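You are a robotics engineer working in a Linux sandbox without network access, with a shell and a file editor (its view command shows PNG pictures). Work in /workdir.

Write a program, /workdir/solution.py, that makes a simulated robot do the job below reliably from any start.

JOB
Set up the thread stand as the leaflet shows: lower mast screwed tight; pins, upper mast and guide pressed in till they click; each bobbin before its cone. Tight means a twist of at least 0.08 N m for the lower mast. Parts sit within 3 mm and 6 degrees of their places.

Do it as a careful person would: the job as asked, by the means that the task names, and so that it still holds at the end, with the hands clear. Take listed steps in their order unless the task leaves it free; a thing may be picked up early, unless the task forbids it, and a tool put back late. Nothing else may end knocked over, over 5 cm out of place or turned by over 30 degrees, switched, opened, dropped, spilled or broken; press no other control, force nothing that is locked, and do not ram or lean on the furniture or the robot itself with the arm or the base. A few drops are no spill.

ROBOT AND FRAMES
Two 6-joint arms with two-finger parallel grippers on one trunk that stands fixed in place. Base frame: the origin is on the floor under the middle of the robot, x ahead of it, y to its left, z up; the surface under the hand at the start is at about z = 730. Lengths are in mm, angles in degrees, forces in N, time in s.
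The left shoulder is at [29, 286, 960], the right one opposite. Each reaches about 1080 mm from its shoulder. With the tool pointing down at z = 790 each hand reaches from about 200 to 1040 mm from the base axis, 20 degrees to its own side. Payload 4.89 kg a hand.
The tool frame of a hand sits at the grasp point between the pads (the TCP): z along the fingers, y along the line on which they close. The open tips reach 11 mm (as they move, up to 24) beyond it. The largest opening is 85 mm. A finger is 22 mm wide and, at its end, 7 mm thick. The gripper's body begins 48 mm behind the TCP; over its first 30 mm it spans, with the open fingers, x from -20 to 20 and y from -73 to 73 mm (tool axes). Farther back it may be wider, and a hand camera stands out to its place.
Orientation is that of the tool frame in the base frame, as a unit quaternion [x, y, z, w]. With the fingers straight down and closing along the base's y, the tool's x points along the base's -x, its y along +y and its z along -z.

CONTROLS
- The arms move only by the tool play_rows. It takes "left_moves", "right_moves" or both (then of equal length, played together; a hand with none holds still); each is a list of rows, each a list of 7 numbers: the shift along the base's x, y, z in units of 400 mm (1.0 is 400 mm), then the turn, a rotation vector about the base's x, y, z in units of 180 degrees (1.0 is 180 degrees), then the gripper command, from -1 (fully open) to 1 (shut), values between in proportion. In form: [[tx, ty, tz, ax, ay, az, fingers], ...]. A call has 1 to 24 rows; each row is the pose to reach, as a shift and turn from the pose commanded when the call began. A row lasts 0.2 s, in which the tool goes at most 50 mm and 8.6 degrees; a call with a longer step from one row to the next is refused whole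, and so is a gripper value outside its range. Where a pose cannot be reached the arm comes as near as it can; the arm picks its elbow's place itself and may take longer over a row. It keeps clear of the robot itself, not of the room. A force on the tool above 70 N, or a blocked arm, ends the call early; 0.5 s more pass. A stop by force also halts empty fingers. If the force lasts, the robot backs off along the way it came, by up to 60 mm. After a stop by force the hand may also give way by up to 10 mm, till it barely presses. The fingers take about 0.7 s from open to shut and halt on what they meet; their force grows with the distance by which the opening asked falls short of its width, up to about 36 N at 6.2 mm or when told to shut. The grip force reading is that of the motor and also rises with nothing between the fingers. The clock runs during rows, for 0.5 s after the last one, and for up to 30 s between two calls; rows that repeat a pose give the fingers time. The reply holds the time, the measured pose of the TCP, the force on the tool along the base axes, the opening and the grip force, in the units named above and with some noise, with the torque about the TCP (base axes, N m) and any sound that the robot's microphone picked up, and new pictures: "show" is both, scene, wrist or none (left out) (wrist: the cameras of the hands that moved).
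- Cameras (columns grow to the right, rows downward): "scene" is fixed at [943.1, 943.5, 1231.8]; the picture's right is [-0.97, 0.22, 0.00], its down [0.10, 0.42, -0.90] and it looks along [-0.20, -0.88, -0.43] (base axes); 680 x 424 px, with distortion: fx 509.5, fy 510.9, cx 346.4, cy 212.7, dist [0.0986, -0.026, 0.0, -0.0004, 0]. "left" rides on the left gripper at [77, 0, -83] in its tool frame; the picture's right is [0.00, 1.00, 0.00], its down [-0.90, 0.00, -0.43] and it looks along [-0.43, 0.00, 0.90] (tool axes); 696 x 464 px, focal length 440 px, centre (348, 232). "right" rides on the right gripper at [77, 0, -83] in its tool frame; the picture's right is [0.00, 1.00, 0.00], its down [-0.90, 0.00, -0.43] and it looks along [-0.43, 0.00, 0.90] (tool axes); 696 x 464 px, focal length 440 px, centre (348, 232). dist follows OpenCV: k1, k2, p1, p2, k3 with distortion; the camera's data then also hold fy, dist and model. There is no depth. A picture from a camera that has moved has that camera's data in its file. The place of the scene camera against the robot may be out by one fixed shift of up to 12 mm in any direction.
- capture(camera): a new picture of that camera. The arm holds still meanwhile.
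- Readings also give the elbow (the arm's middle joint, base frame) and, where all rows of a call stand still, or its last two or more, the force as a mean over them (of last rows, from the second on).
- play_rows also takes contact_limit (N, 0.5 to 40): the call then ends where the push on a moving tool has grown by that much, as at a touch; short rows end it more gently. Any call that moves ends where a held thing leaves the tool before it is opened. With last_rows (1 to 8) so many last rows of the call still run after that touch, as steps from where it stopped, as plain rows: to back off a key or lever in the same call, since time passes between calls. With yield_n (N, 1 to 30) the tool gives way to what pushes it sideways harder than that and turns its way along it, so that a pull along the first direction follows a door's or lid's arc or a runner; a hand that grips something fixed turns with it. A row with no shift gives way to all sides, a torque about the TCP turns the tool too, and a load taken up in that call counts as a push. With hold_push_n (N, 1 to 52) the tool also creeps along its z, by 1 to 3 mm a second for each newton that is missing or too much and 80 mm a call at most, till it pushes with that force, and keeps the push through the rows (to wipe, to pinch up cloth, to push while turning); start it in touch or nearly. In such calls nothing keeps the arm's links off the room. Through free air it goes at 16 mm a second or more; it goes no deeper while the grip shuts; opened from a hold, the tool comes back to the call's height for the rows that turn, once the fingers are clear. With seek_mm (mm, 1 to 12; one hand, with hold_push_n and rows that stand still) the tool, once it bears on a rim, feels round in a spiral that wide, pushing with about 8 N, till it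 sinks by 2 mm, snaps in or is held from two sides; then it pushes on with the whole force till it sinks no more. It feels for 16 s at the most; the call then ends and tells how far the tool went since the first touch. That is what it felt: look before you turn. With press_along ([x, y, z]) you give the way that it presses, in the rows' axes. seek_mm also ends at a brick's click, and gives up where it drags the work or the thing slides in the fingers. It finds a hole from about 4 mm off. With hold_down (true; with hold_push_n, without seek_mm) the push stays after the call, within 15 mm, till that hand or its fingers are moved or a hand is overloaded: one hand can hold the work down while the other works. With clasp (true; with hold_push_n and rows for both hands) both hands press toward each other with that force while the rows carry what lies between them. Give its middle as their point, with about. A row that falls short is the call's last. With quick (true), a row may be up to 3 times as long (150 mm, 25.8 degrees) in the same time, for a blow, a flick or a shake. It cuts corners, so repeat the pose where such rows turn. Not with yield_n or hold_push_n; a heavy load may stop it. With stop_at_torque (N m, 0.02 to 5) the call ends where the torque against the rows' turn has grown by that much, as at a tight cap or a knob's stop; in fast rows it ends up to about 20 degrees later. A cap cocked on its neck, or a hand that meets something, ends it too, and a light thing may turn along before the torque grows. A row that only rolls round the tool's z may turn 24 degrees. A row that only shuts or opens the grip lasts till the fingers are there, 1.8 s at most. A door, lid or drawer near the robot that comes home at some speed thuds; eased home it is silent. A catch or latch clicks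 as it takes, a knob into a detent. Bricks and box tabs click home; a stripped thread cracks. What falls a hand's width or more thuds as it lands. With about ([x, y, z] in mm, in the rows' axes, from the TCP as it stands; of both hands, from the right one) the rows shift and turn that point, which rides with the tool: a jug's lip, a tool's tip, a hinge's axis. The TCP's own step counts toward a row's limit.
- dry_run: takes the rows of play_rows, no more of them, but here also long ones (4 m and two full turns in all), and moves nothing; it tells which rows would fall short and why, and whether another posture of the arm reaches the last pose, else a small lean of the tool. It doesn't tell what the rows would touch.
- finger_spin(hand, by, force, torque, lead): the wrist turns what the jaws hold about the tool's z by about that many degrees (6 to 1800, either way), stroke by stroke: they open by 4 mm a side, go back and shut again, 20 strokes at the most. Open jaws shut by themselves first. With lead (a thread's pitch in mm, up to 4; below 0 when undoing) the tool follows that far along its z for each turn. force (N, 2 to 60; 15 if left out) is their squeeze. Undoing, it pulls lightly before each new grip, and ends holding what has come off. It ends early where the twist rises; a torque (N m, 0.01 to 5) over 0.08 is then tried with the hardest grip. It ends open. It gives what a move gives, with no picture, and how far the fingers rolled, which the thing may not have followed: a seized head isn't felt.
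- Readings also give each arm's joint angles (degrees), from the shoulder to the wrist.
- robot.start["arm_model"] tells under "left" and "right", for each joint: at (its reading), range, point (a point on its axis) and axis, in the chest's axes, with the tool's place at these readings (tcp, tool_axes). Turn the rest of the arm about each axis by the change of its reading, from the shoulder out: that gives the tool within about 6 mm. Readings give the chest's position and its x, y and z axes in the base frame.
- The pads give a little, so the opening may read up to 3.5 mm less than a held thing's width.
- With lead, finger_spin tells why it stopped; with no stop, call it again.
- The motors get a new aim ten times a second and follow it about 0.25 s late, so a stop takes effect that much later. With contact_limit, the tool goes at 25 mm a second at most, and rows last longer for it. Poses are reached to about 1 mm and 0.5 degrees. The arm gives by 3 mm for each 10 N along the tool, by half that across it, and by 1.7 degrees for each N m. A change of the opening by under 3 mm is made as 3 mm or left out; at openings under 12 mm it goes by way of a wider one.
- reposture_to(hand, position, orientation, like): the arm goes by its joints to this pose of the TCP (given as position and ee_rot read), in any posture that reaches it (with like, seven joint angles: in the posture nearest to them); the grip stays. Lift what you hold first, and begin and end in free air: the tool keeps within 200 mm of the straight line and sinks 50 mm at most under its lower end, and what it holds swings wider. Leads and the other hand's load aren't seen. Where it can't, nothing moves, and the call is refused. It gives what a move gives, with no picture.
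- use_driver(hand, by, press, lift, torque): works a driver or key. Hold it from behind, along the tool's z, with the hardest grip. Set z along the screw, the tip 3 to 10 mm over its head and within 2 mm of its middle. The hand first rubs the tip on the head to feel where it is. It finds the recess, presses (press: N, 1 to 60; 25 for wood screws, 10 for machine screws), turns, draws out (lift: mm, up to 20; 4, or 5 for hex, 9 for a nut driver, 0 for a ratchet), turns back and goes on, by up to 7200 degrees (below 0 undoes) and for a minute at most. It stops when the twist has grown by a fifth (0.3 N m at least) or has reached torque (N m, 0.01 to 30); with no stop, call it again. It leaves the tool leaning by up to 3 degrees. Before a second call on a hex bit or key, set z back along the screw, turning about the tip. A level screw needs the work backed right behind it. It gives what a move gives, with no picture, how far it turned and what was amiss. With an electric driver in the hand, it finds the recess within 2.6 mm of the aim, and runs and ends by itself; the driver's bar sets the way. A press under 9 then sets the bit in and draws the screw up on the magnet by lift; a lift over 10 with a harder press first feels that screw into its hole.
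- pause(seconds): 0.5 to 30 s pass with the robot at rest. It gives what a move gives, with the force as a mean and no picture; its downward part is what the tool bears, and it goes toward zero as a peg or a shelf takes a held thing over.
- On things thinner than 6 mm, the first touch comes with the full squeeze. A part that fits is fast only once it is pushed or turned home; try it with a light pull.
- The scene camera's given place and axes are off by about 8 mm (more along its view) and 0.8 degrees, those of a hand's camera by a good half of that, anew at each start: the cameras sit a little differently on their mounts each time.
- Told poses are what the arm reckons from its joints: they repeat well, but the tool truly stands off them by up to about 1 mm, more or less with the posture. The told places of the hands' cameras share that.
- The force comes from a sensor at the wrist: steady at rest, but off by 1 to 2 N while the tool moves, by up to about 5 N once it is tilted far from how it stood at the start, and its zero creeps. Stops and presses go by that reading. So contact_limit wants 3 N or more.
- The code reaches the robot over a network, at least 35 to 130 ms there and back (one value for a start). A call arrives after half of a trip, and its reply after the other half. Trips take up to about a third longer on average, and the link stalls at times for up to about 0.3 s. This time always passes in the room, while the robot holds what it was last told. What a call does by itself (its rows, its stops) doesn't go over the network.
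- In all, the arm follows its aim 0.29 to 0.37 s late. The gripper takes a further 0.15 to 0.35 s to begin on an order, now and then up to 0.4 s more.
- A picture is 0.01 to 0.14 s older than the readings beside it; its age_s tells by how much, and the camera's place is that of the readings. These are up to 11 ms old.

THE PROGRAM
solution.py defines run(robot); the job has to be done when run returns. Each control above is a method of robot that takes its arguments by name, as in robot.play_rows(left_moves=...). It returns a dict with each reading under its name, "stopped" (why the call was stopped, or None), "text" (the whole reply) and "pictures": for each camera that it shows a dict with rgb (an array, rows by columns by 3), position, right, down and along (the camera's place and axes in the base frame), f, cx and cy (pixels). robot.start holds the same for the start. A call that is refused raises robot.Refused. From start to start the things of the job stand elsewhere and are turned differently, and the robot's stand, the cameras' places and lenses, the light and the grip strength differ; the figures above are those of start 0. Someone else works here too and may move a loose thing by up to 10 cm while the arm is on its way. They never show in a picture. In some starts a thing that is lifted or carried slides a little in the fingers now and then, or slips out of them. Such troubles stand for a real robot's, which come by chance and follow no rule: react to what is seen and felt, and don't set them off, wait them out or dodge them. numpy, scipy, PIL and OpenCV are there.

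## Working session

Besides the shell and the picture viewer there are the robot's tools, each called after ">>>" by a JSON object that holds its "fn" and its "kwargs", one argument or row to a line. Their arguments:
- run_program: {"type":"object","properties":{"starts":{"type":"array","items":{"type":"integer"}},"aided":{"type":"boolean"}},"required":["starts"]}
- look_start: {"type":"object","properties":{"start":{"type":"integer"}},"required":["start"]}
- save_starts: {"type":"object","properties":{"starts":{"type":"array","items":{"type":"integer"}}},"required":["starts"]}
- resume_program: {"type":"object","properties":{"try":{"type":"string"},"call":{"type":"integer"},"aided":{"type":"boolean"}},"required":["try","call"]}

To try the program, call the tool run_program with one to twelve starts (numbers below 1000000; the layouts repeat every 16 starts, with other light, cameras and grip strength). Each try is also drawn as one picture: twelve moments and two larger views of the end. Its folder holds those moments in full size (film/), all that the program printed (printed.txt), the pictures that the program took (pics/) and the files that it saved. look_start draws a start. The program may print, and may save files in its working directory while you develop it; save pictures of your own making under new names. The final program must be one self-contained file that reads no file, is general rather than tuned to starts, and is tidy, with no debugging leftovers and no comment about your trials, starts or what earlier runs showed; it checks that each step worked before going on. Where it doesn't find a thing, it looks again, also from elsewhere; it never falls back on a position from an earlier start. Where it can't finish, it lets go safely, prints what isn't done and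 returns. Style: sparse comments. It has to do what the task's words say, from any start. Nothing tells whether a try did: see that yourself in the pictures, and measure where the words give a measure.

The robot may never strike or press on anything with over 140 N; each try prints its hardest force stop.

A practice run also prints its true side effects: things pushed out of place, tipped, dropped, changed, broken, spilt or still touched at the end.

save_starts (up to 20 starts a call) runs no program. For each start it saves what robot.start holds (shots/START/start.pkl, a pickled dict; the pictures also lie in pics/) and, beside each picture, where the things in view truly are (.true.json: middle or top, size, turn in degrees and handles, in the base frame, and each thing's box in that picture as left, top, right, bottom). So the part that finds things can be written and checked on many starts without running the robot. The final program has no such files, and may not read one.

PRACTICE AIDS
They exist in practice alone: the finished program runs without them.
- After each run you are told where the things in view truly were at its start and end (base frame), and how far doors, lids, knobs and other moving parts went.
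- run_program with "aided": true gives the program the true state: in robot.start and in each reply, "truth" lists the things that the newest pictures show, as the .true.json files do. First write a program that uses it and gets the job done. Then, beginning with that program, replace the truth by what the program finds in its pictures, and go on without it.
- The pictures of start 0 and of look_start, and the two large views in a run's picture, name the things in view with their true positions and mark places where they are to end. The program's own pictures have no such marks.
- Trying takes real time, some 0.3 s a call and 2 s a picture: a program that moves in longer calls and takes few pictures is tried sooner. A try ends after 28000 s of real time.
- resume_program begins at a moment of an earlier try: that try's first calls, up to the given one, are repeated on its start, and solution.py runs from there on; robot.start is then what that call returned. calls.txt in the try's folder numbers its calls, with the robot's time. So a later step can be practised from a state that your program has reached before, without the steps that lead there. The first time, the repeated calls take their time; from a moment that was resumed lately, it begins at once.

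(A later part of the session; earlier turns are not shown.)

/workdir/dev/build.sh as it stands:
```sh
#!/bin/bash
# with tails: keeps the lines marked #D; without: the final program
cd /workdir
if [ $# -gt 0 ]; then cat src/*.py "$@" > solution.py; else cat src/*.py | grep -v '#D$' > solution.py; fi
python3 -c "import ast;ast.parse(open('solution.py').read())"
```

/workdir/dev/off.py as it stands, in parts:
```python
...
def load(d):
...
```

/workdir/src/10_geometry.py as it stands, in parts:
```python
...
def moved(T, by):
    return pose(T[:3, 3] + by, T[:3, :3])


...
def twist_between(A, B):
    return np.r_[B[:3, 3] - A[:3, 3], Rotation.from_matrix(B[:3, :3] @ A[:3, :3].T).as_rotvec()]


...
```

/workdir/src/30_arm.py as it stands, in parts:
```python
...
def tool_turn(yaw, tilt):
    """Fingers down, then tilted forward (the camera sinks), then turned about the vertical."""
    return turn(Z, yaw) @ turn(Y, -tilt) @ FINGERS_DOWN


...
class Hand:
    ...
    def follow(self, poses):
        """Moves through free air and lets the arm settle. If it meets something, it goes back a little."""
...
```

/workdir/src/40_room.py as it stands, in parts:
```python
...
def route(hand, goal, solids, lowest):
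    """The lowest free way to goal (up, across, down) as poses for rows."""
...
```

View /workdir/runs/021_start29/film.png

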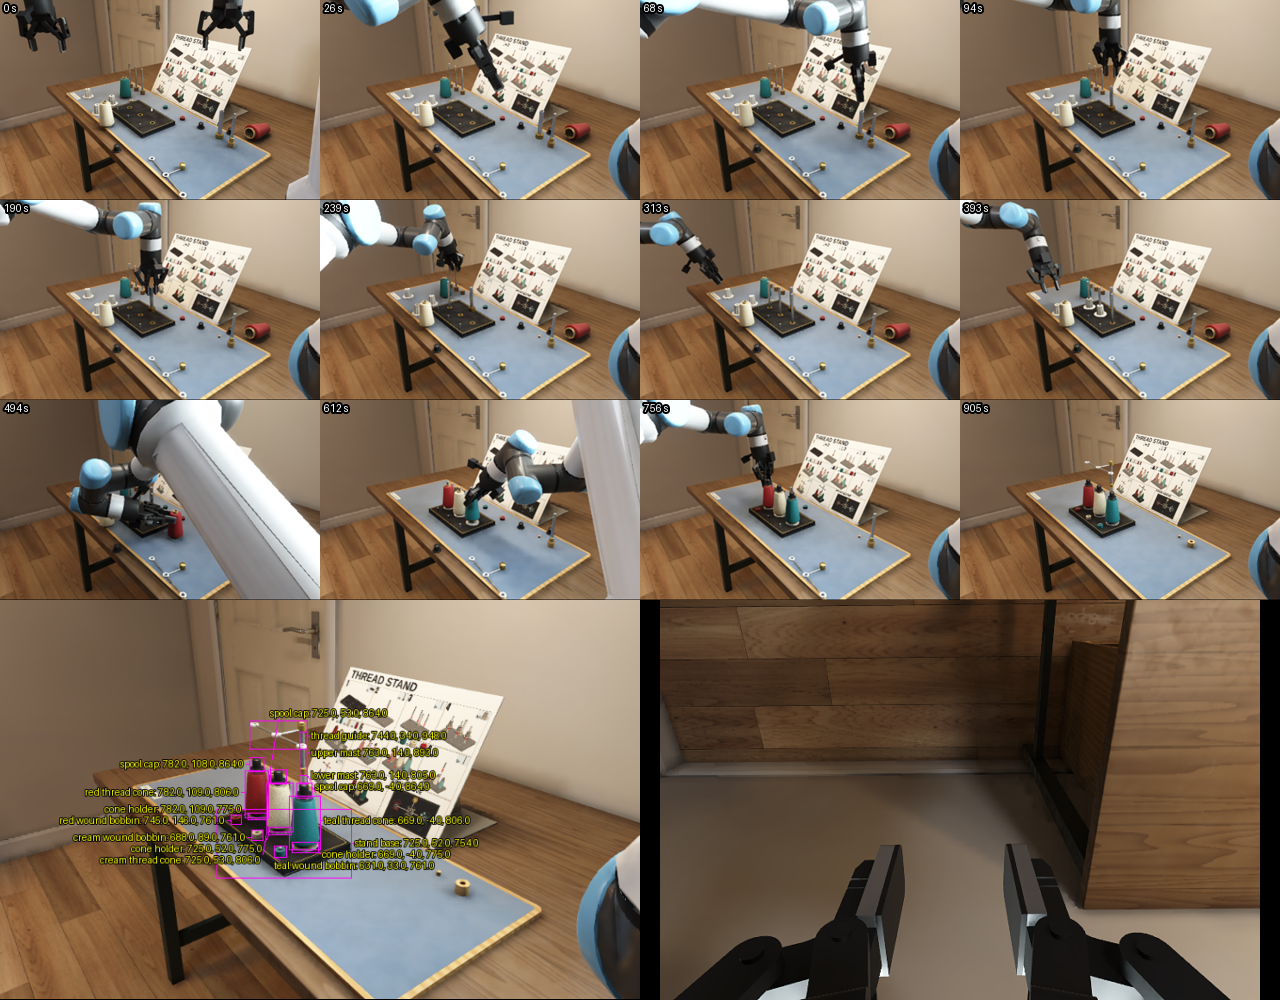

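```bash
cd /workdir && cat dev/sum.py dev/calls.py; cat runs/021_start20/printed.txt | cut -c1-330
```

```text
import sys,re
for d in sys.argv[1:]:
    t=open(d+'/printed.txt').read(); print('==',d)
    f=lambda p:[float(x) for x in re.findall(p,t)]
    g=lambda x:('%g'%x).replace('0.','.',1) if 0<abs(x)<1 else '%g'%x
    for name,p in (('close',r'close (\d\S+)'),('hand',r' hand (\d\S+)'),('stand',r'stand (\d\S+)'),('lean',r'lean (\d\S+)'),('seat',r' seat (\d\S+)')):
        x=sorted(f(p)); print(' ',name,' '.join(map(g,x[:4])),'..',g(x[len(x)//2]) if x else '',end=';')
    print()
    N=lambda s:sum(float(x)**2 for x in s.split()[:2])**.5
    print('  leans',' '.join(g(round(N(s),1)) for s in re.findall(r'lean \S+ \[(.*?)\]',t)),' seats',' '.join(g(round(N(s),1)) for s in re.findall(r' seat \d\S+ \[(.*?)\]',t)))
    print('  sunk',' | '.join(' '.join(re.findall(r'sunk (\S+)',l)) for l in t.splitlines() if 'sunk' in l))
    print('  left',' '.join(map(g,f(r' left (-?\d+\.\d)'))))
    print('  tilt',' '.join(a[0]+b for a,b in re.findall(r'(left|right) cost \S+ tilt (\S+)',t)),' grip',sorted(set(re.findall(r'(\d+)N',t))),'t',re.findall(r'OK t (\d+)',t)[-1:])
    for l in t.splitlines():
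        if re.search(r'SLID',l): print('   ',re.search(r'\[v\d+ c\d+\] hand [^S]*SLID',l).group(0))
        if re.search(r'PRESS|!!|: |spot|Error|real |calib|Not done',l): print('   ',l[-250:])
import pickle,sys,numpy as np
r=pickle.load(open(sys.argv[1]+'/rec.pkl','rb')); side=sys.argv[4] if len(sys.argv)>4 else 'left'
t0=None
for i,(n,k,o) in enumerate(r['log'],1):
    if int(sys.argv[2])<=i<=int(sys.argv[3]):
        if n=='capture': print(i,'capture'); continue
        rows=k.get(side+'_moves'); d=np.round(np.array(rows[-1][:3])*400,1).tolist() if rows else ''
        extra=[l for l in o['text'].splitlines() if l.startswith(('heard','stopped'))]
        print(i,'t%.1f'%o['time_s'],n if n!='play_rows' else '%dr'%len(rows or []),d,{a:b for a,b in k.items() if 'moves' not in a} or '',o[side+'_position'],'F',o[side+'_ft_force'],'w',o[side+'_opening'],' '.join(e[:8]+'..'+e[-28:] if len(e)>40 else e for e in extra))
calib left 14 0.95 [374.7 600.  754.4] -89.95
mat [ -1.4  27.  -16. ]
 [v14 c32] [v15 c34] [v16 c36] [v17 c38] [v18 c40] [v19 c42] [v20 c44] [v21 c46]  spot upper mast 0.81 [331.  98.  62.] 0
plan lower mast left cost 0.1 tilt 0 tip 70.0 [v22 c48] close 0.89 [-0.   0.5 -0. ] 0.2 grip 14.0/14.0 32N
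 [v23 c53] [v24 c55] hand 0.81 0.81 [ 0.1 -0.3  0. ] 0.0   stand 0.96 [-0.1 -0.1 -0.2]  sunk 7.7 [-0.5  0.1]  left 3.9 [2.2, 0.2, -2.1] [v25 c62] close 0.86 [ 0.7 -0.  -0.6] 0.3 grip 14.0/14.0 32N
  spin 930.0 None [429.7 600.8 848.4]
  spin 47.0 the twist at the wrist rose to the torque asked for [429.8 601.3 848.5]
 [v26 c71] seat 0.87 [ 0.6  1.  -0. ]  OK t 222
plan pin left cost 0.6 tilt 0 tip 102.0 [v27 c73] close 0.87 [ 0.  -0.3 -0. ] 0.3 grip 8.2/8.0 32N
 [v28 c78] [v29 c80] hand 0.90 0.90 [-0.2 -0.5 -0.1] -0.2   stand 0.98 [ 0.   0.  -0.1]  sunk 6.1 [-0.1 -0.2]  left 5.9 [0.4, -0.1, 4.5]  push left -4.0 True [-0.4, 0.4, 20.1] [v30 c87] seat 0.87 [-1.8  0.1 -0. ]  OK t 255
plan pin left cost 0.7 tilt 0 tip 102.0 [v31 c89] close 0.87 [ 0.4  0.1 -0. ] 0.2 grip 8.2/8.0 32N
 [v32 c94] [v33 c96] hand 0.85 0.85 [ 0.1 -0.5  0. ] 0.3   stand 0.97 [-0.2  0.2 -0. ]  sunk 5.5 [ 0.2 -0.1]  left 6.5 [0.1, 0.1, 0.3]  push left -4.5 True [-1.3, 0.3, 19.2] [v34 c103] seat 0.83 [-1.   0.3 -0. ]  OK t 284
plan pin left cost 0.9 tilt 10 tip 102.2 [v35 c105] close 0.92 [-0.1 -0.4 -0. ] 0.1 grip 8.2/8.0 32N
 [v36 c110] [v37 c112] hand 0.86 0.86 [-0.2 -0.5 -0.2] 0.1   stand 0.99 [0.1 0.  0.1]  sunk 6.0 [0.1 0.1]  left 6.0 [0.2, -0.2, -0.7]  push left 0.3 True [0.3, 0.7, 0.0] [v38 c118] seat 0.83 [-0.8 -0.   0. ]  OK t 314
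plan cone holder left cost 1.5 tilt 30 tip 23.1 [v39 c121] close 0.90 [ 0.4 -0.4 -0.2] 0.0 grip 25.7/26.4 31N
 [v40 c126] [v41 c128] hand 0.85 0.85 [-0.5 -0.4  0. ] -0.3   stand 0.97 [ 0.3 -0.4 -0.1]  lean 0.90 [0.2 1.6 0. ]  sunk 7.7 [ 0.2 -0.1]  left 0.4 [0.3, -0.3, -1.3] [v42 c136] seat 0.88 [-0.8  0.1  0.2]  OK t 353
plan cone holder left cost 3.8 tilt -50 tip 24.9 [v43 c139] close 0.83 [ 1.2 -0.2 -0.1] 0.0 grip 27.3/26.4 32N
 [v44 c144] [v45 c146] hand 0.76 0.76 [ 0.4 -0.4 -0.4] -0.0   stand 0.97 [-0.1  0.2 -0. ]  lean 0.84 [ 0.7  1.6 -0. ]  sunk 8.0 [-0.3  0.2]  left 0.6 [0.9, -1.2, -0.6] [v46 c154] seat 0.89 [-0.   0.5  0. ]  OK t 405
plan cone holder left cost 1.5 tilt 30 tip 23.1 [v47 c157] close 0.89 [ 0.5 -0.2 -0.1] 0.0 grip 25.7/26.4 32N
 [v48 c162] [v49 c165] hand 0.77 0.77 [-0.3 -0.3  0.1] -0.3   stand 0.95 [-0.1 -0.1 -0. ]  lean 0.89 [0.6 1.  0. ]  sunk 7.3 [ 0.3 -0.2]  left 1.1 [-0.3, -0.3, 2.5] [v50 c172] seat 0.79 [-1.3  0.7  0.2]  OK t 448
plan red cone left cost 0.1 tilt 0 tip 58.0 [v51 c176] close 0.52 [ 1.4 -1.5 -0. ] 0.0red cone: it is not where it was
 [v52 c178] [v53 c180] [v54 c182]  spot red cone 0.8 [284. 253.  49.] 0
plan red cone left cost 0.1 tilt 0 tip 58.0 [v55 c184] close 0.73 [-0.1 -0.  -0.2] 0.0 grip 42.9/42.4 32N
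 [v56 c189] [v57 c192] hand 0.61 0.61 [-0.3 -0.4 -0.1] 0.1   stand 0.98 [ 0.1 -0.2 -0.1]  lean 0.84 [ 0.3  0.4 -0. ]  sunk 7.5 [0.1 0.2]  left 0.7 [0.0, 0.2, 0.2] [v58 c199] seat 0.71 [-1.3  0.3  0. ]  OK t 502
plan cream cone left cost 0.2 tilt 0 tip 58.0 [v59 c201] close 0.75 [ 0.  -0.3 -0.6] 0.0 grip 42.9/42.4 32N
 [v60 c206] [v61 c208] hand 0.64 0.64 [-0.3 -0.3  0.3] 0.3   stand 0.99 [-0.1  0.1 -0. ]  lean 0.92 [-0.6 -0.1 -0. ]  sunk 7.3 [-0.3 -0.1]  left 0.4 [0.5, -0.1, -0.5] [v62 c215] seat 0.67 [-0.2 -1.  -0. ]  OK t 540
plan teal cone left cost 0.4 tilt 0 tip 58.0 [v63 c217] close 0.71 [ 0.1  0.  -0.5] 0.0 grip 43.3/42.4 32N
 [v64 c222] [v65 c224] hand 0.60 0.60 [-0.4 -0.3 -0.1] 0.1   stand 0.96 [-0.2  0.5 -0. ]  lean 0.88 [ 0.8  2.1 -0. ]  sunk 7.9 [-0.4  0.5]  left 0.6 [0.3, -0.2, -0.2] [v66 c232] seat 0.72 [-0.3 -0.1 -0. ]  OK t 578
plan cap left cost 0.5 tilt 0 tip 6.0 [v67 c234] close 0.86 [ 0.3 -0.1  0.7] 0.2 grip 16.4/16.8 32N
 [v68 c239] [v69 c242] hand 0.83 0.83 [-0.  -0.5  0.2] -0.1   stand 0.97 [ 0.5 -0.5 -0.1]  lean 0.87 [0.4 0.4 0. ]  sunk 7.9 [ 0.5 -0. ]  left 0.4 [0.0, -0.4, 0.2] [v70 c248] seat 0.87 [-0.   0.2 -0. ]  OK t 610
plan cap left cost 0.7 tilt 0 tip 6.0 [v71 c251] close 0.86 [0.3 0.1 0.2] 0.0 grip 16.4/16.8 32N
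 [v72 c256] [v73 c258] hand 0.84 0.84 [-0.1 -0.5 -0.1] -0.3   stand 0.95 [-0.5  0.1  0.2]  lean 0.93 [-0.   0.5  0. ]  sunk 7.8 [0.3 0.2]  left 0.6 [-0.1, -0.6, -0.2] [v74 c264] seat 0.86 [-0.9  0.5 -0. ]  OK t 641
plan cap left cost 3.1 tilt -30 tip 10.3 [v75 c267] close 0.93 [ 0.1 -0.8  0.2] 0.0 grip 16.8/16.8 32N
 [v76 c272] [v77 c274] hand 0.79 0.79 [-0.  -0.3  0.2] 0.2   stand 0.95 [0.2 0.2 0.2]  lean 0.59 [ 0.5  0.2 -0. ]  sunk 7.7 [-0.   0.5]  left 0.8 [-0.5, 0.5, -0.7] [v78 c280] seat 0.89 [-0.2 -0.7  0.1]  OK t 673
plan red bobbin left cost 1.2 tilt 10 tip 4.5 [v79 c282] close 0.97 [-0.6 -0.  -0. ] 0.0 grip 20.3/19.5 32N
 [v80 c287] [v81 c290] hand 0.89 0.89 [-0.1 -0.5 -0.4] -0.2   stand 0.96 [ 0.6 -0.4 -0. ]  sunk 7.7 [-0.9  0. ]  left 0.6 [0.8, -0.5, -0.2] [v82 c296] seat 0.95 [-0.3 -0.3  0. ]  OK t 703
plan cream bobbin left cost 2.1 tilt 10 tip 4.5 [v83 c298] close 0.89 [ 0.  -0.8  0.1] 0.0cream bobbin: the fingers met something on their way to it
 [v84 c303] [v85 c305] [v86 c307]plan cream bobbin left cost 2.1 tilt 10 tip 4.5 [v87 c309] close 0.91 [ 0.2 -0.5 -0. ] 0.0cream bobbin: the fingers met something on their way to it
 [v88 c314] [v89 c316] [v90 c318]plan cream bobbin left cost 2.1 tilt 10 tip 4.5 [v91 c320] close 0.88 [ 0.4 -0.6 -0.1] 0.0cream bobbin: the fingers met something on their way to it
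 [v92 c325] [v93 c327] [v94 c329]plan cream bobbin left cost 2.1 tilt 10 tip 4.5 [v95 c331] close 0.90 [ 0.4 -0.6 -0.1] 0.0cream bobbin: the fingers met something on their way to it
 [v96 c336] [v97 c338] [v98 c340]plan cream bobbin left cost 2.1 tilt 10 tip 4.5 [v99 c342] close 0.89 [ 0.2 -0.4  0. ] 0.0cream bobbin: the fingers met something on their way to it
 [v100 c347] [v101 c349] [v102 c351]plan cream bobbin left cost 2.1 tilt 10 tip 4.5 [v103 c353] close 0.92 [ 0.2 -0.7  0. ] 0.0cream bobbin: the fingers met something on their way to it
 [v104 c358] [v105 c360] [v106 c362]plan cream bobbin left cost 2.1 tilt 10 tip 4.5 [v107 c364] close 0.88 [ 0.3 -0.7  0. ] 0.0cream bobbin: the fingers met something on their way to it
 [v108 c369] [v109 c371] [v110 c373]plan cream bobbin left cost 2.1 tilt 10 tip 4.5 [v111 c375] close 0.88 [ 0.5 -0.7 -0. ] 0.0cream bobbin: the fingers met something on their way to it
 [v112 c380] [v113 c382] [v114 c384]plan cream bobbin left cost 2.1 tilt 10 tip 4.5 [v115 c386] close 0.90 [ 0.5 -0.8 -0.1] 0.0 grip 19.9/19.5 32N
 [v116 c391] [v117 c394] hand 0.91 0.91 [-0.3 -0.5 -0.4] -0.2   stand 0.96 [-0.4  0.   0.2]  sunk 1.1 [0.3 0.1]  sunk 1.6 [-0.1  0.5]  sunk 7.6 [-0.4 -0.5]  left 0.5 [0.6, -0.3, -0.5] [v118 c404] seat 0.90 [-0.  -0.5  0.1]  OK t 904
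plan teal bobbin right cost 7.7 tilt 30 tip 9.0plan teal bobbin left cost 0.3 tilt 0 tip 2.5 [v119 c406] close 0.94 [-0.2 -0.2  0.1] 0.0 grip 20.3/19.5 32N
 [v120 c411] [v121 c413] hand 0.79 0.79 [ 0.1 -0.5 -0.3] -0.1   left 0.2 [0.1, -0.2, 0.0]plan teal bobbin right cost 7.7 tilt 30 tip 9.0calib right 2 0.98 [373.3 598.5 758.1] -90.26
teal bobbin: the right arm fell short of its pose (None)
teal bobbin: a move was refused: row 1 steps farther than a row can; nothing moved
teal bobbin: a move was refused: row 1 steps farther than a row can; nothing moved
teal bobbin: a move was refused: row 1 steps farther than a row can; nothing moved
teal bobbin: a move was refused: row 1 steps farther than a row can; nothing moved
teal bobbin: a move was refused: row 1 steps farther than a row can; nothing moved
teal bobbin: a move was refused: row 1 steps farther than a row can; nothing moved
teal bobbin: a move was refused: row 1 steps farther than a row can; nothing moved
teal bobbin: a move was refused: row 1 steps farther than a row can; nothing moved
Stopped: the teal bobbin could not be fitted. Not done: teal bobbin, upper mast, guide
While withdrawing: the right arm fell short of its pose (None)
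While withdrawing: the right arm fell short of its pose (None)
While withdrawing: the right arm fell short of its pose (None)
real 1101 s, cpu 116 s
```

```bash
cd /workdir && python3 dev/calls.py runs/021_start20 296 303; python3 dev/calls.py runs/021_start20 384 392; echo; python3 dev/calls.py runs/021_start20 416 470 right | cut -c1-220
```

```text
296 capture
297 t710.0 19r [161.6, -221.3, -15.9]  [468.3, 458.4, 835.1] F [0.6, -1.0, 0.1] w 36.3 
298 capture
299 t711.2 2r [1.7, 1.9, -14.2]  [469.5, 460.4, 821.8] F [0.6, -1.1, 0.0] w 36.3 
300 t714.8 14r [5.3, 8.2, -55.1] {'contact_limit': 6} [476.0, 468.4, 769.0] F [1.4, -0.5, 0.2] w 36.3 stopped ..as far along as the tool got
301 t717.0 8r [-6.0, -10.8, 68.9]  [470.1, 457.5, 838.0] F [0.8, -0.6, -0.2] w 36.3 
302 t720.7 14r [-69.9, 164.2, 118.1]  [400.0, 621.5, 956.4] F [0.3, -0.8, -2.6] w 36.3 
303 capture
384 capture
385 t873.4 12r [-110.2, -73.7, -120.0]  [468.0, 458.3, 836.2] F [0.6, -0.8, 0.1] w 36.3 
386 capture
387 t874.8 3r [2.3, 2.2, -15.5]  [470.3, 460.9, 820.1] F [0.1, -0.9, 0.1] w 36.3 
388 t878.1 13r [4.7, 7.9, -53.6] {'contact_limit': 6} [476.4, 468.4, 767.4] F [2.8, -0.3, 2.2] w 35.9 
389 t879.4 1r [0.0, 0.0, 0.0]  [475.4, 468.1, 766.5] F [0.5, -0.2, 0.1] w 19.9 
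390 t881.7 8r [0.0, 0.0, 30.0] {'contact_limit': 9} [475.3, 468.1, 797.0] F [0.5, -0.5, 0.0] w 19.9 
391 capture
392 t888.1 24r [-156.6, 132.5, 35.1]  [318.6, 601.1, 832.2] F [0.5, -0.8, -0.4] w 19.9 

416 t939.0 0r   [446.3, -316.3, 1129.8] F [0.1, 0.0, 0.5] w 85.0 
417 t941.3 0r   [446.3, -316.3, 1129.8] F [0.1, 0.1, 0.5] w 85.0 
418 t949.8 0r   [446.3, -316.2, 1129.8] F [0.2, 0.1, -0.2] w 85.0 
419 t955.2 23r [-63.1, 793.3, -109.2]  [382.8, 477.0, 1020.6] F [0.5, -0.5, 0.2] w 85.0 
420 capture
421 t961.0 24r [68.3, -90.8, -5.3]  [451.8, 385.7, 1016.1] F [0.4, 0.1, 0.2] w 85.0 
422 t961.9 1r [0.0, 0.0, 0.0]  [451.7, 385.7, 1016.2] F [0.1, 0.1, 0.3] w 85.0 
423 capture
424 t963.7 8r [-150.6, 131.0, -0.7]  [340.3, 482.8, 1014.4] F [0.9, 0.0, 0.6] w 85.0 
425 t964.6 4r [0.0, 11.3, -77.2]  [340.7, 482.6, 1014.6] F [1.0, -0.1, 0.4] w 85.0 
426 t966.5 6r [19.3, 2.5, 0.0]  [359.8, 485.5, 1014.5] F [0.9, 0.1, -0.1] w 85.0 
427 t968.1 24r [-51.9, -50.0, 61.3]  [335.6, 451.4, 1018.9] F [0.8, 0.7, 0.4] w 85.0 
428 t969.0 1r [0.0, 0.0, 0.0]  [335.7, 451.5, 1018.6] F [0.6, 0.7, 0.3] w 85.0 
429 t971.5 9r [111.1, 14.8, -96.7]  [447.1, 466.5, 922.2] F [0.4, 1.1, 1.2] w 85.0 
430 t973.9 8r [-27.4, 2.2, 0.0]  [419.1, 468.9, 922.1] F [0.7, 0.4, 1.0] w 85.0 
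431 t975.4 7r [54.5, 2.7, 0.0]  [461.6, 470.3, 922.2] F [-0.1, 1.5, 0.7] w 85.0 
432 t978.7 13r [-80.4, 6.6, 0.0]  [381.7, 476.7, 922.0] F [0.7, 0.0, 1.1] w 85.0 
433 t980.7 24r [32.9, 2.7, 39.6]  [406.6, 405.0, 930.1] F [0.7, -0.5, 0.7] w 85.0 
434 t982.0 3r [6.1, 19.0, 0.0]  [412.5, 423.6, 930.3] F [0.8, -0.4, 0.1] w 85.0 
435 t987.5 24r [21.9, -75.6, -23.9]  [434.6, 348.1, 906.5] F [0.7, -0.2, 0.4] w 85.0 
436 t989.2 5r [-27.9, 27.9, -2.8]  [407.2, 376.7, 903.8] F [1.0, 0.8, 0.6] w 85.0 
437 t990.7 4r [31.5, 0.2, 0.0]  [438.0, 376.7, 903.8] F [0.3, 1.0, 0.9] w 85.0 
438 t992.9 7r [-62.0, 7.8, 0.0]  [376.2, 383.7, 903.6] F [0.9, -0.3, 0.5] w 85.0 
439 t994.2 3r [9.9, -3.5, 0.0]  [385.6, 380.6, 903.5] F [0.5, 0.0, 0.8] w 85.0 
440 t995.7 4r [31.1, -5.3, 0.0]  [416.9, 375.5, 903.8] F [0.7, 0.7, 0.4] w 85.0 
441 t998.0 7r [-59.7, 18.4, 0.0]  [357.4, 393.6, 903.8] F [1.1, -0.5, 0.2] w 85.0 
442 t1000.5 9r [91.1, -15.5, -0.0]  [448.7, 378.4, 903.5] F [0.2, 1.3, 1.0] w 85.0 
443 t1006.2 24r [-80.1, -5.3, 23.2]  [368.6, 373.3, 927.1] F [0.1, -0.5, 0.0] w 85.0 
444 t1007.8 8r [38.0, 51.9, 3.5]  [394.7, 400.9, 929.8] F [0.5, -0.9, 0.3] w 85.0 
445 t1010.4 24r [-34.0, -44.0, -26.0]  [319.5, 313.9, 922.7] F [0.4, -0.3, 0.4] w 85.0 
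446 t1011.3 3r [-5.8, 7.6, -0.6]  [319.5, 313.9, 922.6] F [0.0, -0.1, 0.0] w 85.0 
447 t1012.8 4r [29.7, -10.6, 0.0]  [349.6, 303.0, 922.6] F [-0.4, 0.1, 0.6] w 85.0 
448 t1014.3 4r [31.4, -2.6, 0.0]  [380.9, 300.7, 922.3] F [0.1, -0.2, 0.5] w 85.0 
449 t1016.1 10r [-69.7, 36.5, -12.9]  [327.0, 329.0, 917.1] F [0.7, -0.5, 0.3] w 85.0 
450 t1018.4 8r [23.9, -13.6, 0.0]  [350.8, 315.3, 917.6] F [0.2, -0.4, 1.0] w 85.0 
451 t1020.7 8r [26.6, -7.0, 0.0]  [377.7, 308.3, 917.2] F [0.2, -0.4, 0.5] w 85.0 
452 t1024.5 24r [-33.9, -10.2, 18.3]  [372.3, 198.1, 929.4] F [-0.6, 0.2, 0.6] w 85.0 
453 t1025.4 7r [38.3, 45.6, 1.4]  [374.5, 199.1, 929.6] F [0.0, 0.7, 0.8] w 85.0 
454 t1031.0 24r [-11.3, -121.5, -93.5]  [362.9, 77.1, 836.3] F [0.2, -0.7, 2.1] w 35.5 
455 t1037.0 24r [91.4, -725.4, 301.2]  [455.0, -648.6, 1136.7] F [-0.1, -0.9, 1.2] w 35.5 
456 t1037.9 1r [0.0, 0.0, 0.0]  [454.9, -648.4, 1136.8] F [-0.4, -1.1, 1.2] w 35.5 
457 t1039.0 2r [0.0, -0.0, 0.0]  [454.9, -648.4, 1136.8] F [-0.3, -0.8, 0.9] w 35.5 
458 t1040.2 2r [0.0, 0.0, 0.0]  [454.9, -648.4, 1136.8] F [-0.3, -0.7, 1.1] w 35.5 
```

View /workdir/runs/021_start20/film.png

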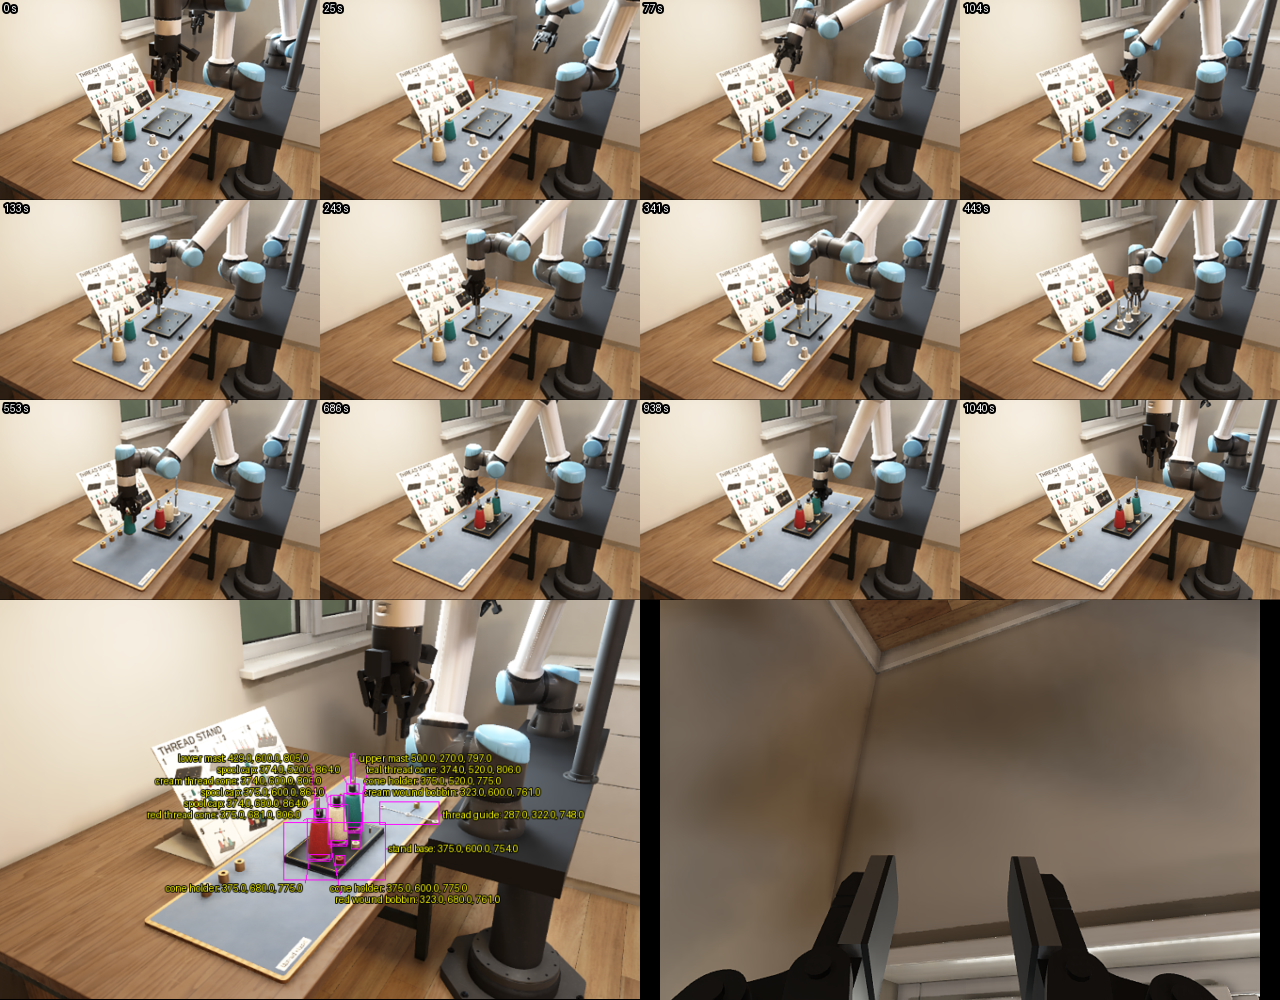

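```bash
cd /workdir && python3 - <<'E'
import pickle
r=pickle.load(open('runs/021_start20/rec.pkl','rb'))
for i in (418,424,425,427,431,433,445,452,454,457,458):
    n,k,o=r['log'][i-1]
    print(i,[l for l in o['text'].splitlines() if not l.split(':')[0].endswith(('position','rot','force','torque','opening','time_s','axes'))])
print(r['log'][-1][2]['text'])
E
tail -12 runs/021_start20/calls.txt | cut -c1-300; cat dev/xlib.py | head -80
```

```text
418 ['left_joint angles: [-94.8, -15.6, 0.0, 105.2, 89.4, 89.8, -19.7]', 'left_elbow: [76.0, 305.9, 1368.8]', 'right_joint angles: [-4.5, -15.8, 0.0, 105.4, 89.7, 90.0, -19.4]', 'right_elbow: [-55.0, -403.9, 1369.1]', "left joints allow a turn about the tool's z of: [150.0, -190.0]"]
424 ['left_joint angles: [-94.8, -15.7, 0.0, 105.2, 89.4, 89.8, -19.7]', 'left_elbow: [76.0, 305.9, 1368.8]', 'right_joint angles: [61.3, 54.3, 0.0, 38.8, 118.0, 77.4, 154.3]', 'right_elbow: [219.0, -114.0, 1208.1]', 'right hand out of reach, approached as far as the arm can: row 5 (row 5: the arm would meet the other arm; short by 32.0 mm and 0.0 degrees)', "right joints allow a turn about the tool's z of: [20.0, 0.0]"]
425 ['left_joint angles: [-94.8, -15.6, 0.0, 105.2, 89.4, 89.8, -19.7]', 'left_elbow: [76.0, 305.9, 1368.8]', 'right_joint angles: [61.3, 54.3, 0.0, 38.9, 118.1, 77.3, 154.3]', 'right_elbow: [220.0, -114.1, 1208.0]', 'right hand out of reach, approached as far as the arm can: row 1 (row 1: the arm would meet the other arm; short by 39.0 mm and 0.0 degrees)', "right joints allow a turn about the tool's z of: [20.0, 0.0]"]
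427 ['left_joint angles: [-94.7, -15.6, 0.0, 105.2, 89.4, 89.8, -19.7]', 'left_elbow: [76.0, 305.9, 1368.8]', 'right_joint angles: [58.6, 53.0, 0.0, 37.5, 105.7, 69.3, 127.2]', 'right_elbow: [230.9, -127.2, 1216.0]', 'right hand out of reach, approached as far as the arm can: row 4 (row 4: the arm would meet the other arm; short by 5.0 mm and 2.0 degrees)', "right joints allow a turn about the tool's z of: [40.0, -300.0]"]
431 ['left_joint angles: [-94.7, -15.7, 0.0, 105.2, 89.4, 89.8, -19.7]', 'left_elbow: [76.0, 305.9, 1368.8]', 'right_joint angles: [49.1, 79.7, 0.0, 1.4, 90.6, 53.2, 89.4]', 'right_elbow: [328.1, -99.1, 1035.9]', 'right hand out of reach, approached as far as the arm can: row 4 (row 4: joint 3 at its end (1 is at the shoulder); short by 6.0 mm and 3.0 degrees)', "right joints allow a turn about the tool's z of: [80.0, -260.0]"]
433 ['left_joint angles: [-94.7, -15.7, 0.0, 105.2, 89.4, 89.8, -19.7]', 'left_elbow: [76.0, 305.9, 1368.8]', 'right_joint angles: [58.9, 48.9, 0.0, 61.8, 137.6, 91.3, 175.5]', 'right_elbow: [219.1, -141.8, 1238.9]', 'right hand out of reach, approached as far as the arm can: row 6 (row 6: joint 6 at its end (1 is at the shoulder); short by 11.0 mm and 7.0 degrees)', "right joints allow a turn about the tool's z of: [0.0, -350.0]"]
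445 ['left_joint angles: [-94.7, -15.6, 0.0, 105.2, 89.4, 89.8, -19.7]', 'left_elbow: [76.0, 305.9, 1368.8]', 'right_joint angles: [59.7, 37.2, 0.0, 77.2, 127.2, 87.2, 131.6]', 'right_elbow: [182.9, -195.2, 1299.1]', 'right hand out of reach, approached as far as the arm can: row 9 (row 9: the arm would meet the other arm; short by 10.0 mm and 6.0 degrees)', "right joints allow a turn about the tool's z of: [40.0, 0.0]"]
452 ['left_joint angles: [-94.8, -15.6, 0.0, 105.2, 89.4, 89.8, -19.7]', 'left_elbow: [76.0, 305.9, 1368.8]', 'right_joint angles: [46.9, 32.5, 0.0, 79.2, 105.1, 75.5, 175.5]', 'right_elbow: [211.1, -248.7, 1319.0]', 'right hand out of reach, approached as far as the arm can: row 15 (row 15: joint 6 at its end (1 is at the shoulder); short by 11.0 mm and 8.0 degrees)', "right joints allow a turn about the tool's z of: [0.0, -350.0]"]
454 ['left_joint angles: [-94.8, -15.6, 0.0, 105.2, 89.4, 89.8, -19.7]', 'left_elbow: [76.0, 305.9, 1368.8]', 'right_joint angles: [63.8, 39.6, 0.0, 118.5, 187.1, 140.2, 76.2]', 'right_elbow: [174.0, -173.9, 1286.9]', "right joints allow a turn about the tool's z of: [100.0, -250.0]"]
457 ['left_joint angles: [-94.7, -15.7, 0.0, 105.2, 89.4, 89.8, -19.7]', 'left_elbow: [76.0, 305.9, 1368.8]', 'right_joint angles: [-56.4, -23.1, 0.0, 119.3, 120.2, 73.5, -31.4]', 'right_elbow: [-26.0, -277.1, 1351.0]', "right joints allow a turn about the tool's z of: [200.0, -140.0]"]
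458 ['left_joint angles: [-94.7, -15.7, 0.0, 105.2, 89.4, 89.8, -19.7]', 'left_elbow: [76.0, 305.9, 1368.8]', 'right_joint angles: [-56.4, -23.1, 0.0, 119.3, 120.2, 73.5, -31.4]', 'right_elbow: [-26.0, -277.1, 1351.0]', "right joints allow a turn about the tool's z of: [200.0, -140.0]"]
time_s: 1040.2
left_position: [163.1, 806.7, 1130.0]
left_ee_rot: [-0.609, 0.793, -0.002, 0.0]
left_ft_force: [0.0, -0.2, -0.3]
left_mean force: [0.05, -0.24, -0.38]
left_ft_torque: [0.01, -0.01, 0.01]
left_opening: 35.9
left_gripper_force: 0.1
left_joint angles: [-94.7, -15.7, 0.0, 105.2, 89.4, 89.8, -19.7]
left_elbow: [76.0, 305.9, 1368.8]
right_position: [454.9, -648.4, 1136.8]
right_ee_rot: [0.18, 0.952, -0.042, 0.245]
right_ft_force: [-0.3, -0.7, 1.1]
right_mean force: [-0.34, -0.73, 1.03]
right_ft_torque: [0.12, 0.17, 0.08]
right_opening: 35.5
right_gripper_force: 0.0
right_joint angles: [-56.4, -23.1, 0.0, 119.3, 120.2, 73.5, -31.4]
right_elbow: [-26.0, -277.1, 1351.0]
right joints allow a turn about the tool's z of: [200.0, -140.0]
chest position: [0.0, 0.1, 960.0]
chest axes: [[1.0, 0.0, 0.0], [0.0, 1.0, 0.0], [0.0, 0.0, 1.0]]
447 1012.8 s play_rows
448 1014.3 s play_rows
449 1016.1 s play_rows
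450 1018.4 s play_rows
451 1020.7 s play_rows
452 1024.5 s play_rows
453 1025.4 s play_rows
454 1031.0 s play_rows
455 1037.0 s play_rows
456 1037.9 s play_rows
457 1039.0 s play_rows
458 1040.2 s play_rows
import numpy as np, cv2, pickle, json
from scipy.spatial.transform import Rotation as Rot

def unit(v):
    v=np.asarray(v,float); return v/np.linalg.norm(v)
def down(yaw):
    return (Rot.from_euler('z',yaw,degrees=True)*Rot.from_quat([0,1,0,0])).as_matrix()
CAM_P=np.array([77.,0,-83]); CAM_R=np.array([[0,1,0],[-0.9031,0,-0.4295],[-0.4295,0,0.9031]]).T
def look_pose(eye,target,downhint):
    al=unit(np.array(target,float)-eye); d=np.array(downhint,float); d=unit(d-al*(d@al)); r=np.cross(d,al)
    R=np.c_[r,d,al]@CAM_R.T
    R=Rot.from_matrix(R).as_matrix()
    return np.array(eye,float)-R@CAM_P,R
class X:
    def __init__(s,robot):
        s.r=robot; s.last=robot.start
        s.p={h:np.array(robot.start[h+'_position'],float) for h in('left','right')}
        s.R={h:Rot.from_quat(robot.start[h+'_ee_rot']).as_matrix() for h in('left','right')}
        s.g={h:1-2*robot.start[h+'_opening']/85 if robot.start[h+'_opening']<84 else -1 for h in('left','right')}
        s.n=0
    def move(s,h,p=None,R=None,g=None,step=45,hold=0,**kw):
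        p=s.p[h] if p is None else np.array(p,float); R=s.R[h] if R is None else R
        if g is not None: s.g[h]=g
        dp=p-s.p[h]; rv=Rot.from_matrix(R@s.R[h].T).as_rotvec()
        n=max(1,int(np.ceil(np.linalg.norm(dp)/step)),int(np.ceil(np.degrees(np.linalg.norm(rv))/8)))
        k=0
        while k<n:
            m=min(24-hold,n-k)
            rows=[list(dp*(i+1)/n/400)+list(rv*(i+1)/n/np.pi)+[s.g[h]] for i in range(m)]
            k+=m
            if k==n: rows+= [rows[-1]]*hold
            s.last=s.r.play_rows(**{h+'_moves':[[float(v) for v in r] for r in rows]},**kw)
            if s.last['stopped']: break
        s.p[h]=p; s.R[h]=R
        e=np.linalg.norm(np.array(s.last[h+'_position'])-p)
        if s.last['stopped'] or e>3:
            print('MOVE',h,p.round(1),'err',round(e,1),s.last['stopped']); print(s.last['text'])
            s.sync(h)
        return s.last
    def sync(s,h):
        s.p[h]=np.array(s.last[h+'_position'],float); s.R[h]=Rot.from_quat(s.last[h+'_ee_rot']).as_matrix()
    def snap(s,h,name):
        r={**s.last,**s.r.capture(camera=h)}
        pickle.dump(r,open(name+'.pkl','wb'))
        cv2.imwrite(name+'.png',r['pictures'][h]['rgb'][:,:,::-1])
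        return r
M=np.diag([1.,-1,1])
def ik(h,p,R):
    p=np.array(p,float)
    if h=='right': p=M@p; R=M@R@M
    z=R[:,2]; W=p-242.1*z-[60,420,960]; d=np.hypot(*W[:2])
    if d<150: return None
    ph=np.arctan2(W[1],W[0])+np.arcsin(134/d); er=np.array([np.cos(ph),np.sin(ph),0]); el=np.array([-er[1],er[0],0])
    a5=unit(np.cross(z,el)); w=W-100*a5; r,hh=w@er,w[2]
    c=(r*r+hh*hh-425**2-392**2)/(2*425*392)
    if abs(c)>1: return None
    q4=np.arccos(c); q2=np.arctan2(r,hh)-np.arctan2(392*np.sin(q4),425+392*c)
    q5=q2+q4+np.arctan2(a5[2],a5@er); q6=np.pi/2+np.arcsin(z@el)
    q7=np.arctan2(np.cross(-a5,R[:,0])@-z,-a5@R[:,0])
    return np.degrees([-ph,q2,0,q4,q5,q6,q7])
def ori(yaw,tilt=0):
    return (Rot.from_euler('z',yaw,degrees=True)*Rot.from_euler('y',-tilt,degrees=True)*Rot.from_quat([0,1,0,0])).as_matrix()
def view_pose(t,yaw,tilt,dist,off=12):
    R=ori(yaw,tilt); a=np.radians(25.4-off); d=R@np.array([-np.sin(a),0,np.cos(a)])
    return np.array(t,float)-dist*d-R@CAM_P,R
def goto(x,h,p,R,zs=1000):
    q=ik(h,p,R)
    if q is None or q[3]<8 or abs(q[6])>172: print('skip',np.round(p),q); return False
    if x.p[h][2]<zs-1:
        up=x.p[h].copy(); up[2]=zs
        if ik(h,up,x.R[h]) is not None: x.move(h,up)
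    top=np.array([p[0],p[1],max(zs,p[2])])
    if ik(h,top,R) is None: top=np.array(p)
    q0=ik(h,x.p[h],x.R[h])
    if abs(q0[6]-q[6])>120:
        q1=(q0[6]+q[6])/2; mid=(x.p[h]+top)/2
        best=min(range(-180,180,5),key=lambda y: abs(ik(h,mid,ori(y))[6]-q1) if ik(h,mid,ori(y)) is not None else 999)
        x.move(h,mid,ori(best))
    x.move(h,top,R); x.move(h,p,R,hold=2); return True
a_=np.radians(-135.02); B=np.array([724.41,123.88,0.]); ex=np.array([np.cos(a_),np.sin(a_),0]); ey=np.array([-np.sin(a_),np.cos(a_),0]); ez=np.array([0,0,1.])
```

```bash
cd /workdir && cat > dev/x_reach.py <<'E'

def run(robot):
    import pickle
    h=Hand(robot,'left'); out=[]
    goal=moved(tool_turn(20,0),[400,540,900])
    h.follow(route(h,goal,[],0))
    rng=np.random.default_rng(0)
    for k in range(260):
        d=rng.uniform(190,310); a=np.radians(rng.uniform(-10,50))
        T=moved(tool_turn(np.degrees(a)+rng.uniform(-70,70),rng.choice([0,0,10,10,20,30])),[60+d*np.cos(a),420+d*np.sin(a),rng.choice([770,790,850,920])])
        row=[*(twist_between(h.aim,T)/np.repeat([400,np.pi],3)).tolist(),0.5]
        o=robot.dry_run(left_moves=[row])
        out.append((T,o['text']))
        if k<4: print(o)
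    pickle.dump(out,open('reach.pkl','wb'))
E
dev/build.sh dev/x_reach.py
```

```text
(no output)
```

>>> {"fn": "run_program", "kwargs": {
  "starts": [20],
  "aided": true
}}

```text
start 20: the program ran to its end; ended at 18 s after 261 calls; force stops 0; side effects: none; picture: runs/022_start20/film.png
truly, at the start (base frame, mm): stand base middle [375.0, 600.0, 754.0], turned -90.0 degrees; cone holder middle [350.0, 782.0, 759.0], turned -90.0 degrees; red thread cone middle [655.0, 318.0, 777.0], turned -55.0 degrees; spool cap middle [261.0, 694.0, 749.0], turned 151.0 degrees; red wound bobbin middle [544.0, 519.0, 745.0], turned -162.0 degrees; cone holder middle [285.0, 932.0, 759.0], turned -19.0 degrees; cream thread cone middle [407.0, 936.0, 786.0], turned 161.0 degrees; spool cap middle [572.0, 259.0, 746.0], turned 104.0 degrees; cream wound bobbin middle [477.0, 473.0, 745.0], turned -133.0 degrees; cone holder middle [261.0, 838.0, 759.0], turned 48.0 degrees; teal thread cone middle [456.0, 799.0, 786.0], turned -93.0 degrees; spool cap middle [210.0, 537.0, 740.0], turned 75.0 degrees; teal wound bobbin middle [505.0, 610.0, 745.0], turned -90.0 degrees; spool pin middle [515.0, 905.0, 802.0], turned -90.0 degrees; spool pin middle [515.0, 850.0, 802.0], turned -90.0 degrees; spool pin middle [515.0, 795.0, 802.0], turned -90.0 degrees
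truly, at the end (base frame, mm): stand base middle [375.0, 600.0, 754.0], turned -90.0 degrees; cone holder middle [350.0, 782.0, 759.0], turned -90.0 degrees; red thread cone middle [655.0, 318.0, 777.0], turned -55.0 degrees; spool cap middle [261.0, 694.0, 749.0], turned 151.0 degrees; red wound bobbin middle [544.0, 519.0, 745.0], turned -162.0 degrees; cone holder middle [285.0, 932.0, 759.0], turned -19.0 degrees; cream thread cone middle [407.0, 936.0, 786.0], turned 161.0 degrees; spool cap middle [572.0, 259.0, 746.0], turned 104.0 degrees; cream wound bobbin middle [477.0, 473.0, 745.0], turned -133.0 degrees; cone holder middle [261.0, 838.0, 759.0], turned 48.0 degrees; teal thread cone middle [456.0, 799.0, 786.0], turned -93.0 degrees; spool cap middle [210.0, 537.0, 740.0], turned 75.0 degrees; teal wound bobbin middle [505.0, 610.0, 745.0], turned -90.0 degrees; spool pin middle [515.0, 905.0, 802.0], turned -90.0 degrees; spool pin middle [515.0, 850.0, 802.0], turned -90.0 degrees; spool pin middle [515.0, 795.0, 802.0], turned -90.0 degrees
m reaches the last pose)", 'left hand would fall short': "row 1 (row 1: the arm would meet the robot's body; short by 106.0 mm and 15.0 degrees; another posture of the arm reaches the last pose)", 'truth': [{'name': 'stand base', 'centre': [375.0, 600.0, 754.0], 'size': [246.0, 146.0, 31.0], 'yaw': -90.0, 'tilt': 0, 'foot_top_z': [739.0, 770.0]}, {'name': 'cone holder', 'centre': [350.0, 782.0, 759.0], 'size': [48.0, 48.0, 40.0], 'yaw': -90.0, 'tilt': 0, 'foot_top_z': [739.0, 779.0]}, {'name': 'red thread cone', 'centre': [655.0, 318.0, 777.0], 'size': [54.0, 54.0, 95.0], 'yaw': -55.0, 'tilt': 0, 'foot_top_z': [730.0, 825.0]}, {'name': 'spool cap', 'centre': [261.0, 694.0, 749.0], 'size': [27.0, 28.0, 21.0], 'yaw':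 151.0, 'tilt': 0, 'foot_top_z': [739.0, 760.0]}, {'name': 'red wound bobbin', 'centre': [544.0, 519.0, 745.0], 'size': [20.0, 21.0, 12.0], 'yaw': -162.0, 'tilt': 0, 'foot_top_z': [739.0, 751.0]}, {'name': 'cone holder', 'centre': [285.0, 932.0, 759.0], 'size': [48.0, 48.0, 40.0], 'yaw': -19.0, 'tilt': 0, 'foot_top_z': [739.0, 779.0]}, {'name': 'cream thread cone', 'centre': [407.0, 936.0, 786.0], 'size': [54.0, 54.0, 95.0], 'yaw': 161.0, 'tilt': 0, 'foot_top_z': [739.0, 834.0]}, {'name': 'spool cap', 'centre': [572.0, 259.0, 746.0], 'size': [27.0, 28.0, 21.0], 'yaw': 104.0, 'tilt': 38, 'foot_top_z': [727.0, 766.0]}, {'name': 'cream wound bobbin', 'centre': [477.0, 473.0, 745.0], 'size': [20.0, 21.0, 12.0], 'yaw': -133.0, 'tilt': 0, 'foot_top_z': [739.0, 751.0]}, {'name': 'cone holder', 'centre': [261.0, 838.0, 759.0], 'size': [48.0, 48.0, 40.0], 'yaw': 48.0, 'tilt': 0, 'foot_top_z': [739.0, 779.0]}, {'name': 'teal thread cone', 'centre': [456.0, 799.0, 786.0], 'size': [54.0, 54.0, 95.0], 'yaw': -93.0, 'tilt': 0, 'foot_top_z': [739.0, 834.0]}, {'name': 'spool cap', 'centre': [210.0, 537.0, 740.0], 'size': [27.0, 28.0, 21.0], 'yaw': 75.0, 'tilt': 0, 'foot_top_z': [730.0, 751.0]}, {'name': 'teal wound bobbin', 'centre': [505.0, 610.0, 745.0], 'size': [20.0, 21.0, 12.0], 'yaw': -90.0, 'tilt': 0, 'foot_top_z': [739.0, 751.0]}, {'name': 'spool pin', 'centre': [515.0, 905.0, 802.0], 'size': [8.0, 8.0, 126.0], 'yaw': -90.0, 'tilt': 0, 'foot_top_z': [739.0, 865.0]}, {'name': 'spool pin', 'centre': [515.0, 850.0, 802.0], 'size': [8.0, 8.0, 126.0], 'yaw': -90.0, 'tilt': 0, 'foot_top_z': [739.0, 865.0]}, {'name': 'spool pin', 'centre': [515.0, 795.0, 802.0], 'size': [8.0, 8.0, 126.0], 'yaw': -90.0, 'tilt': 0, 'foot_top_z': [739.0, 865.0]}], 'pictures': {}}
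```

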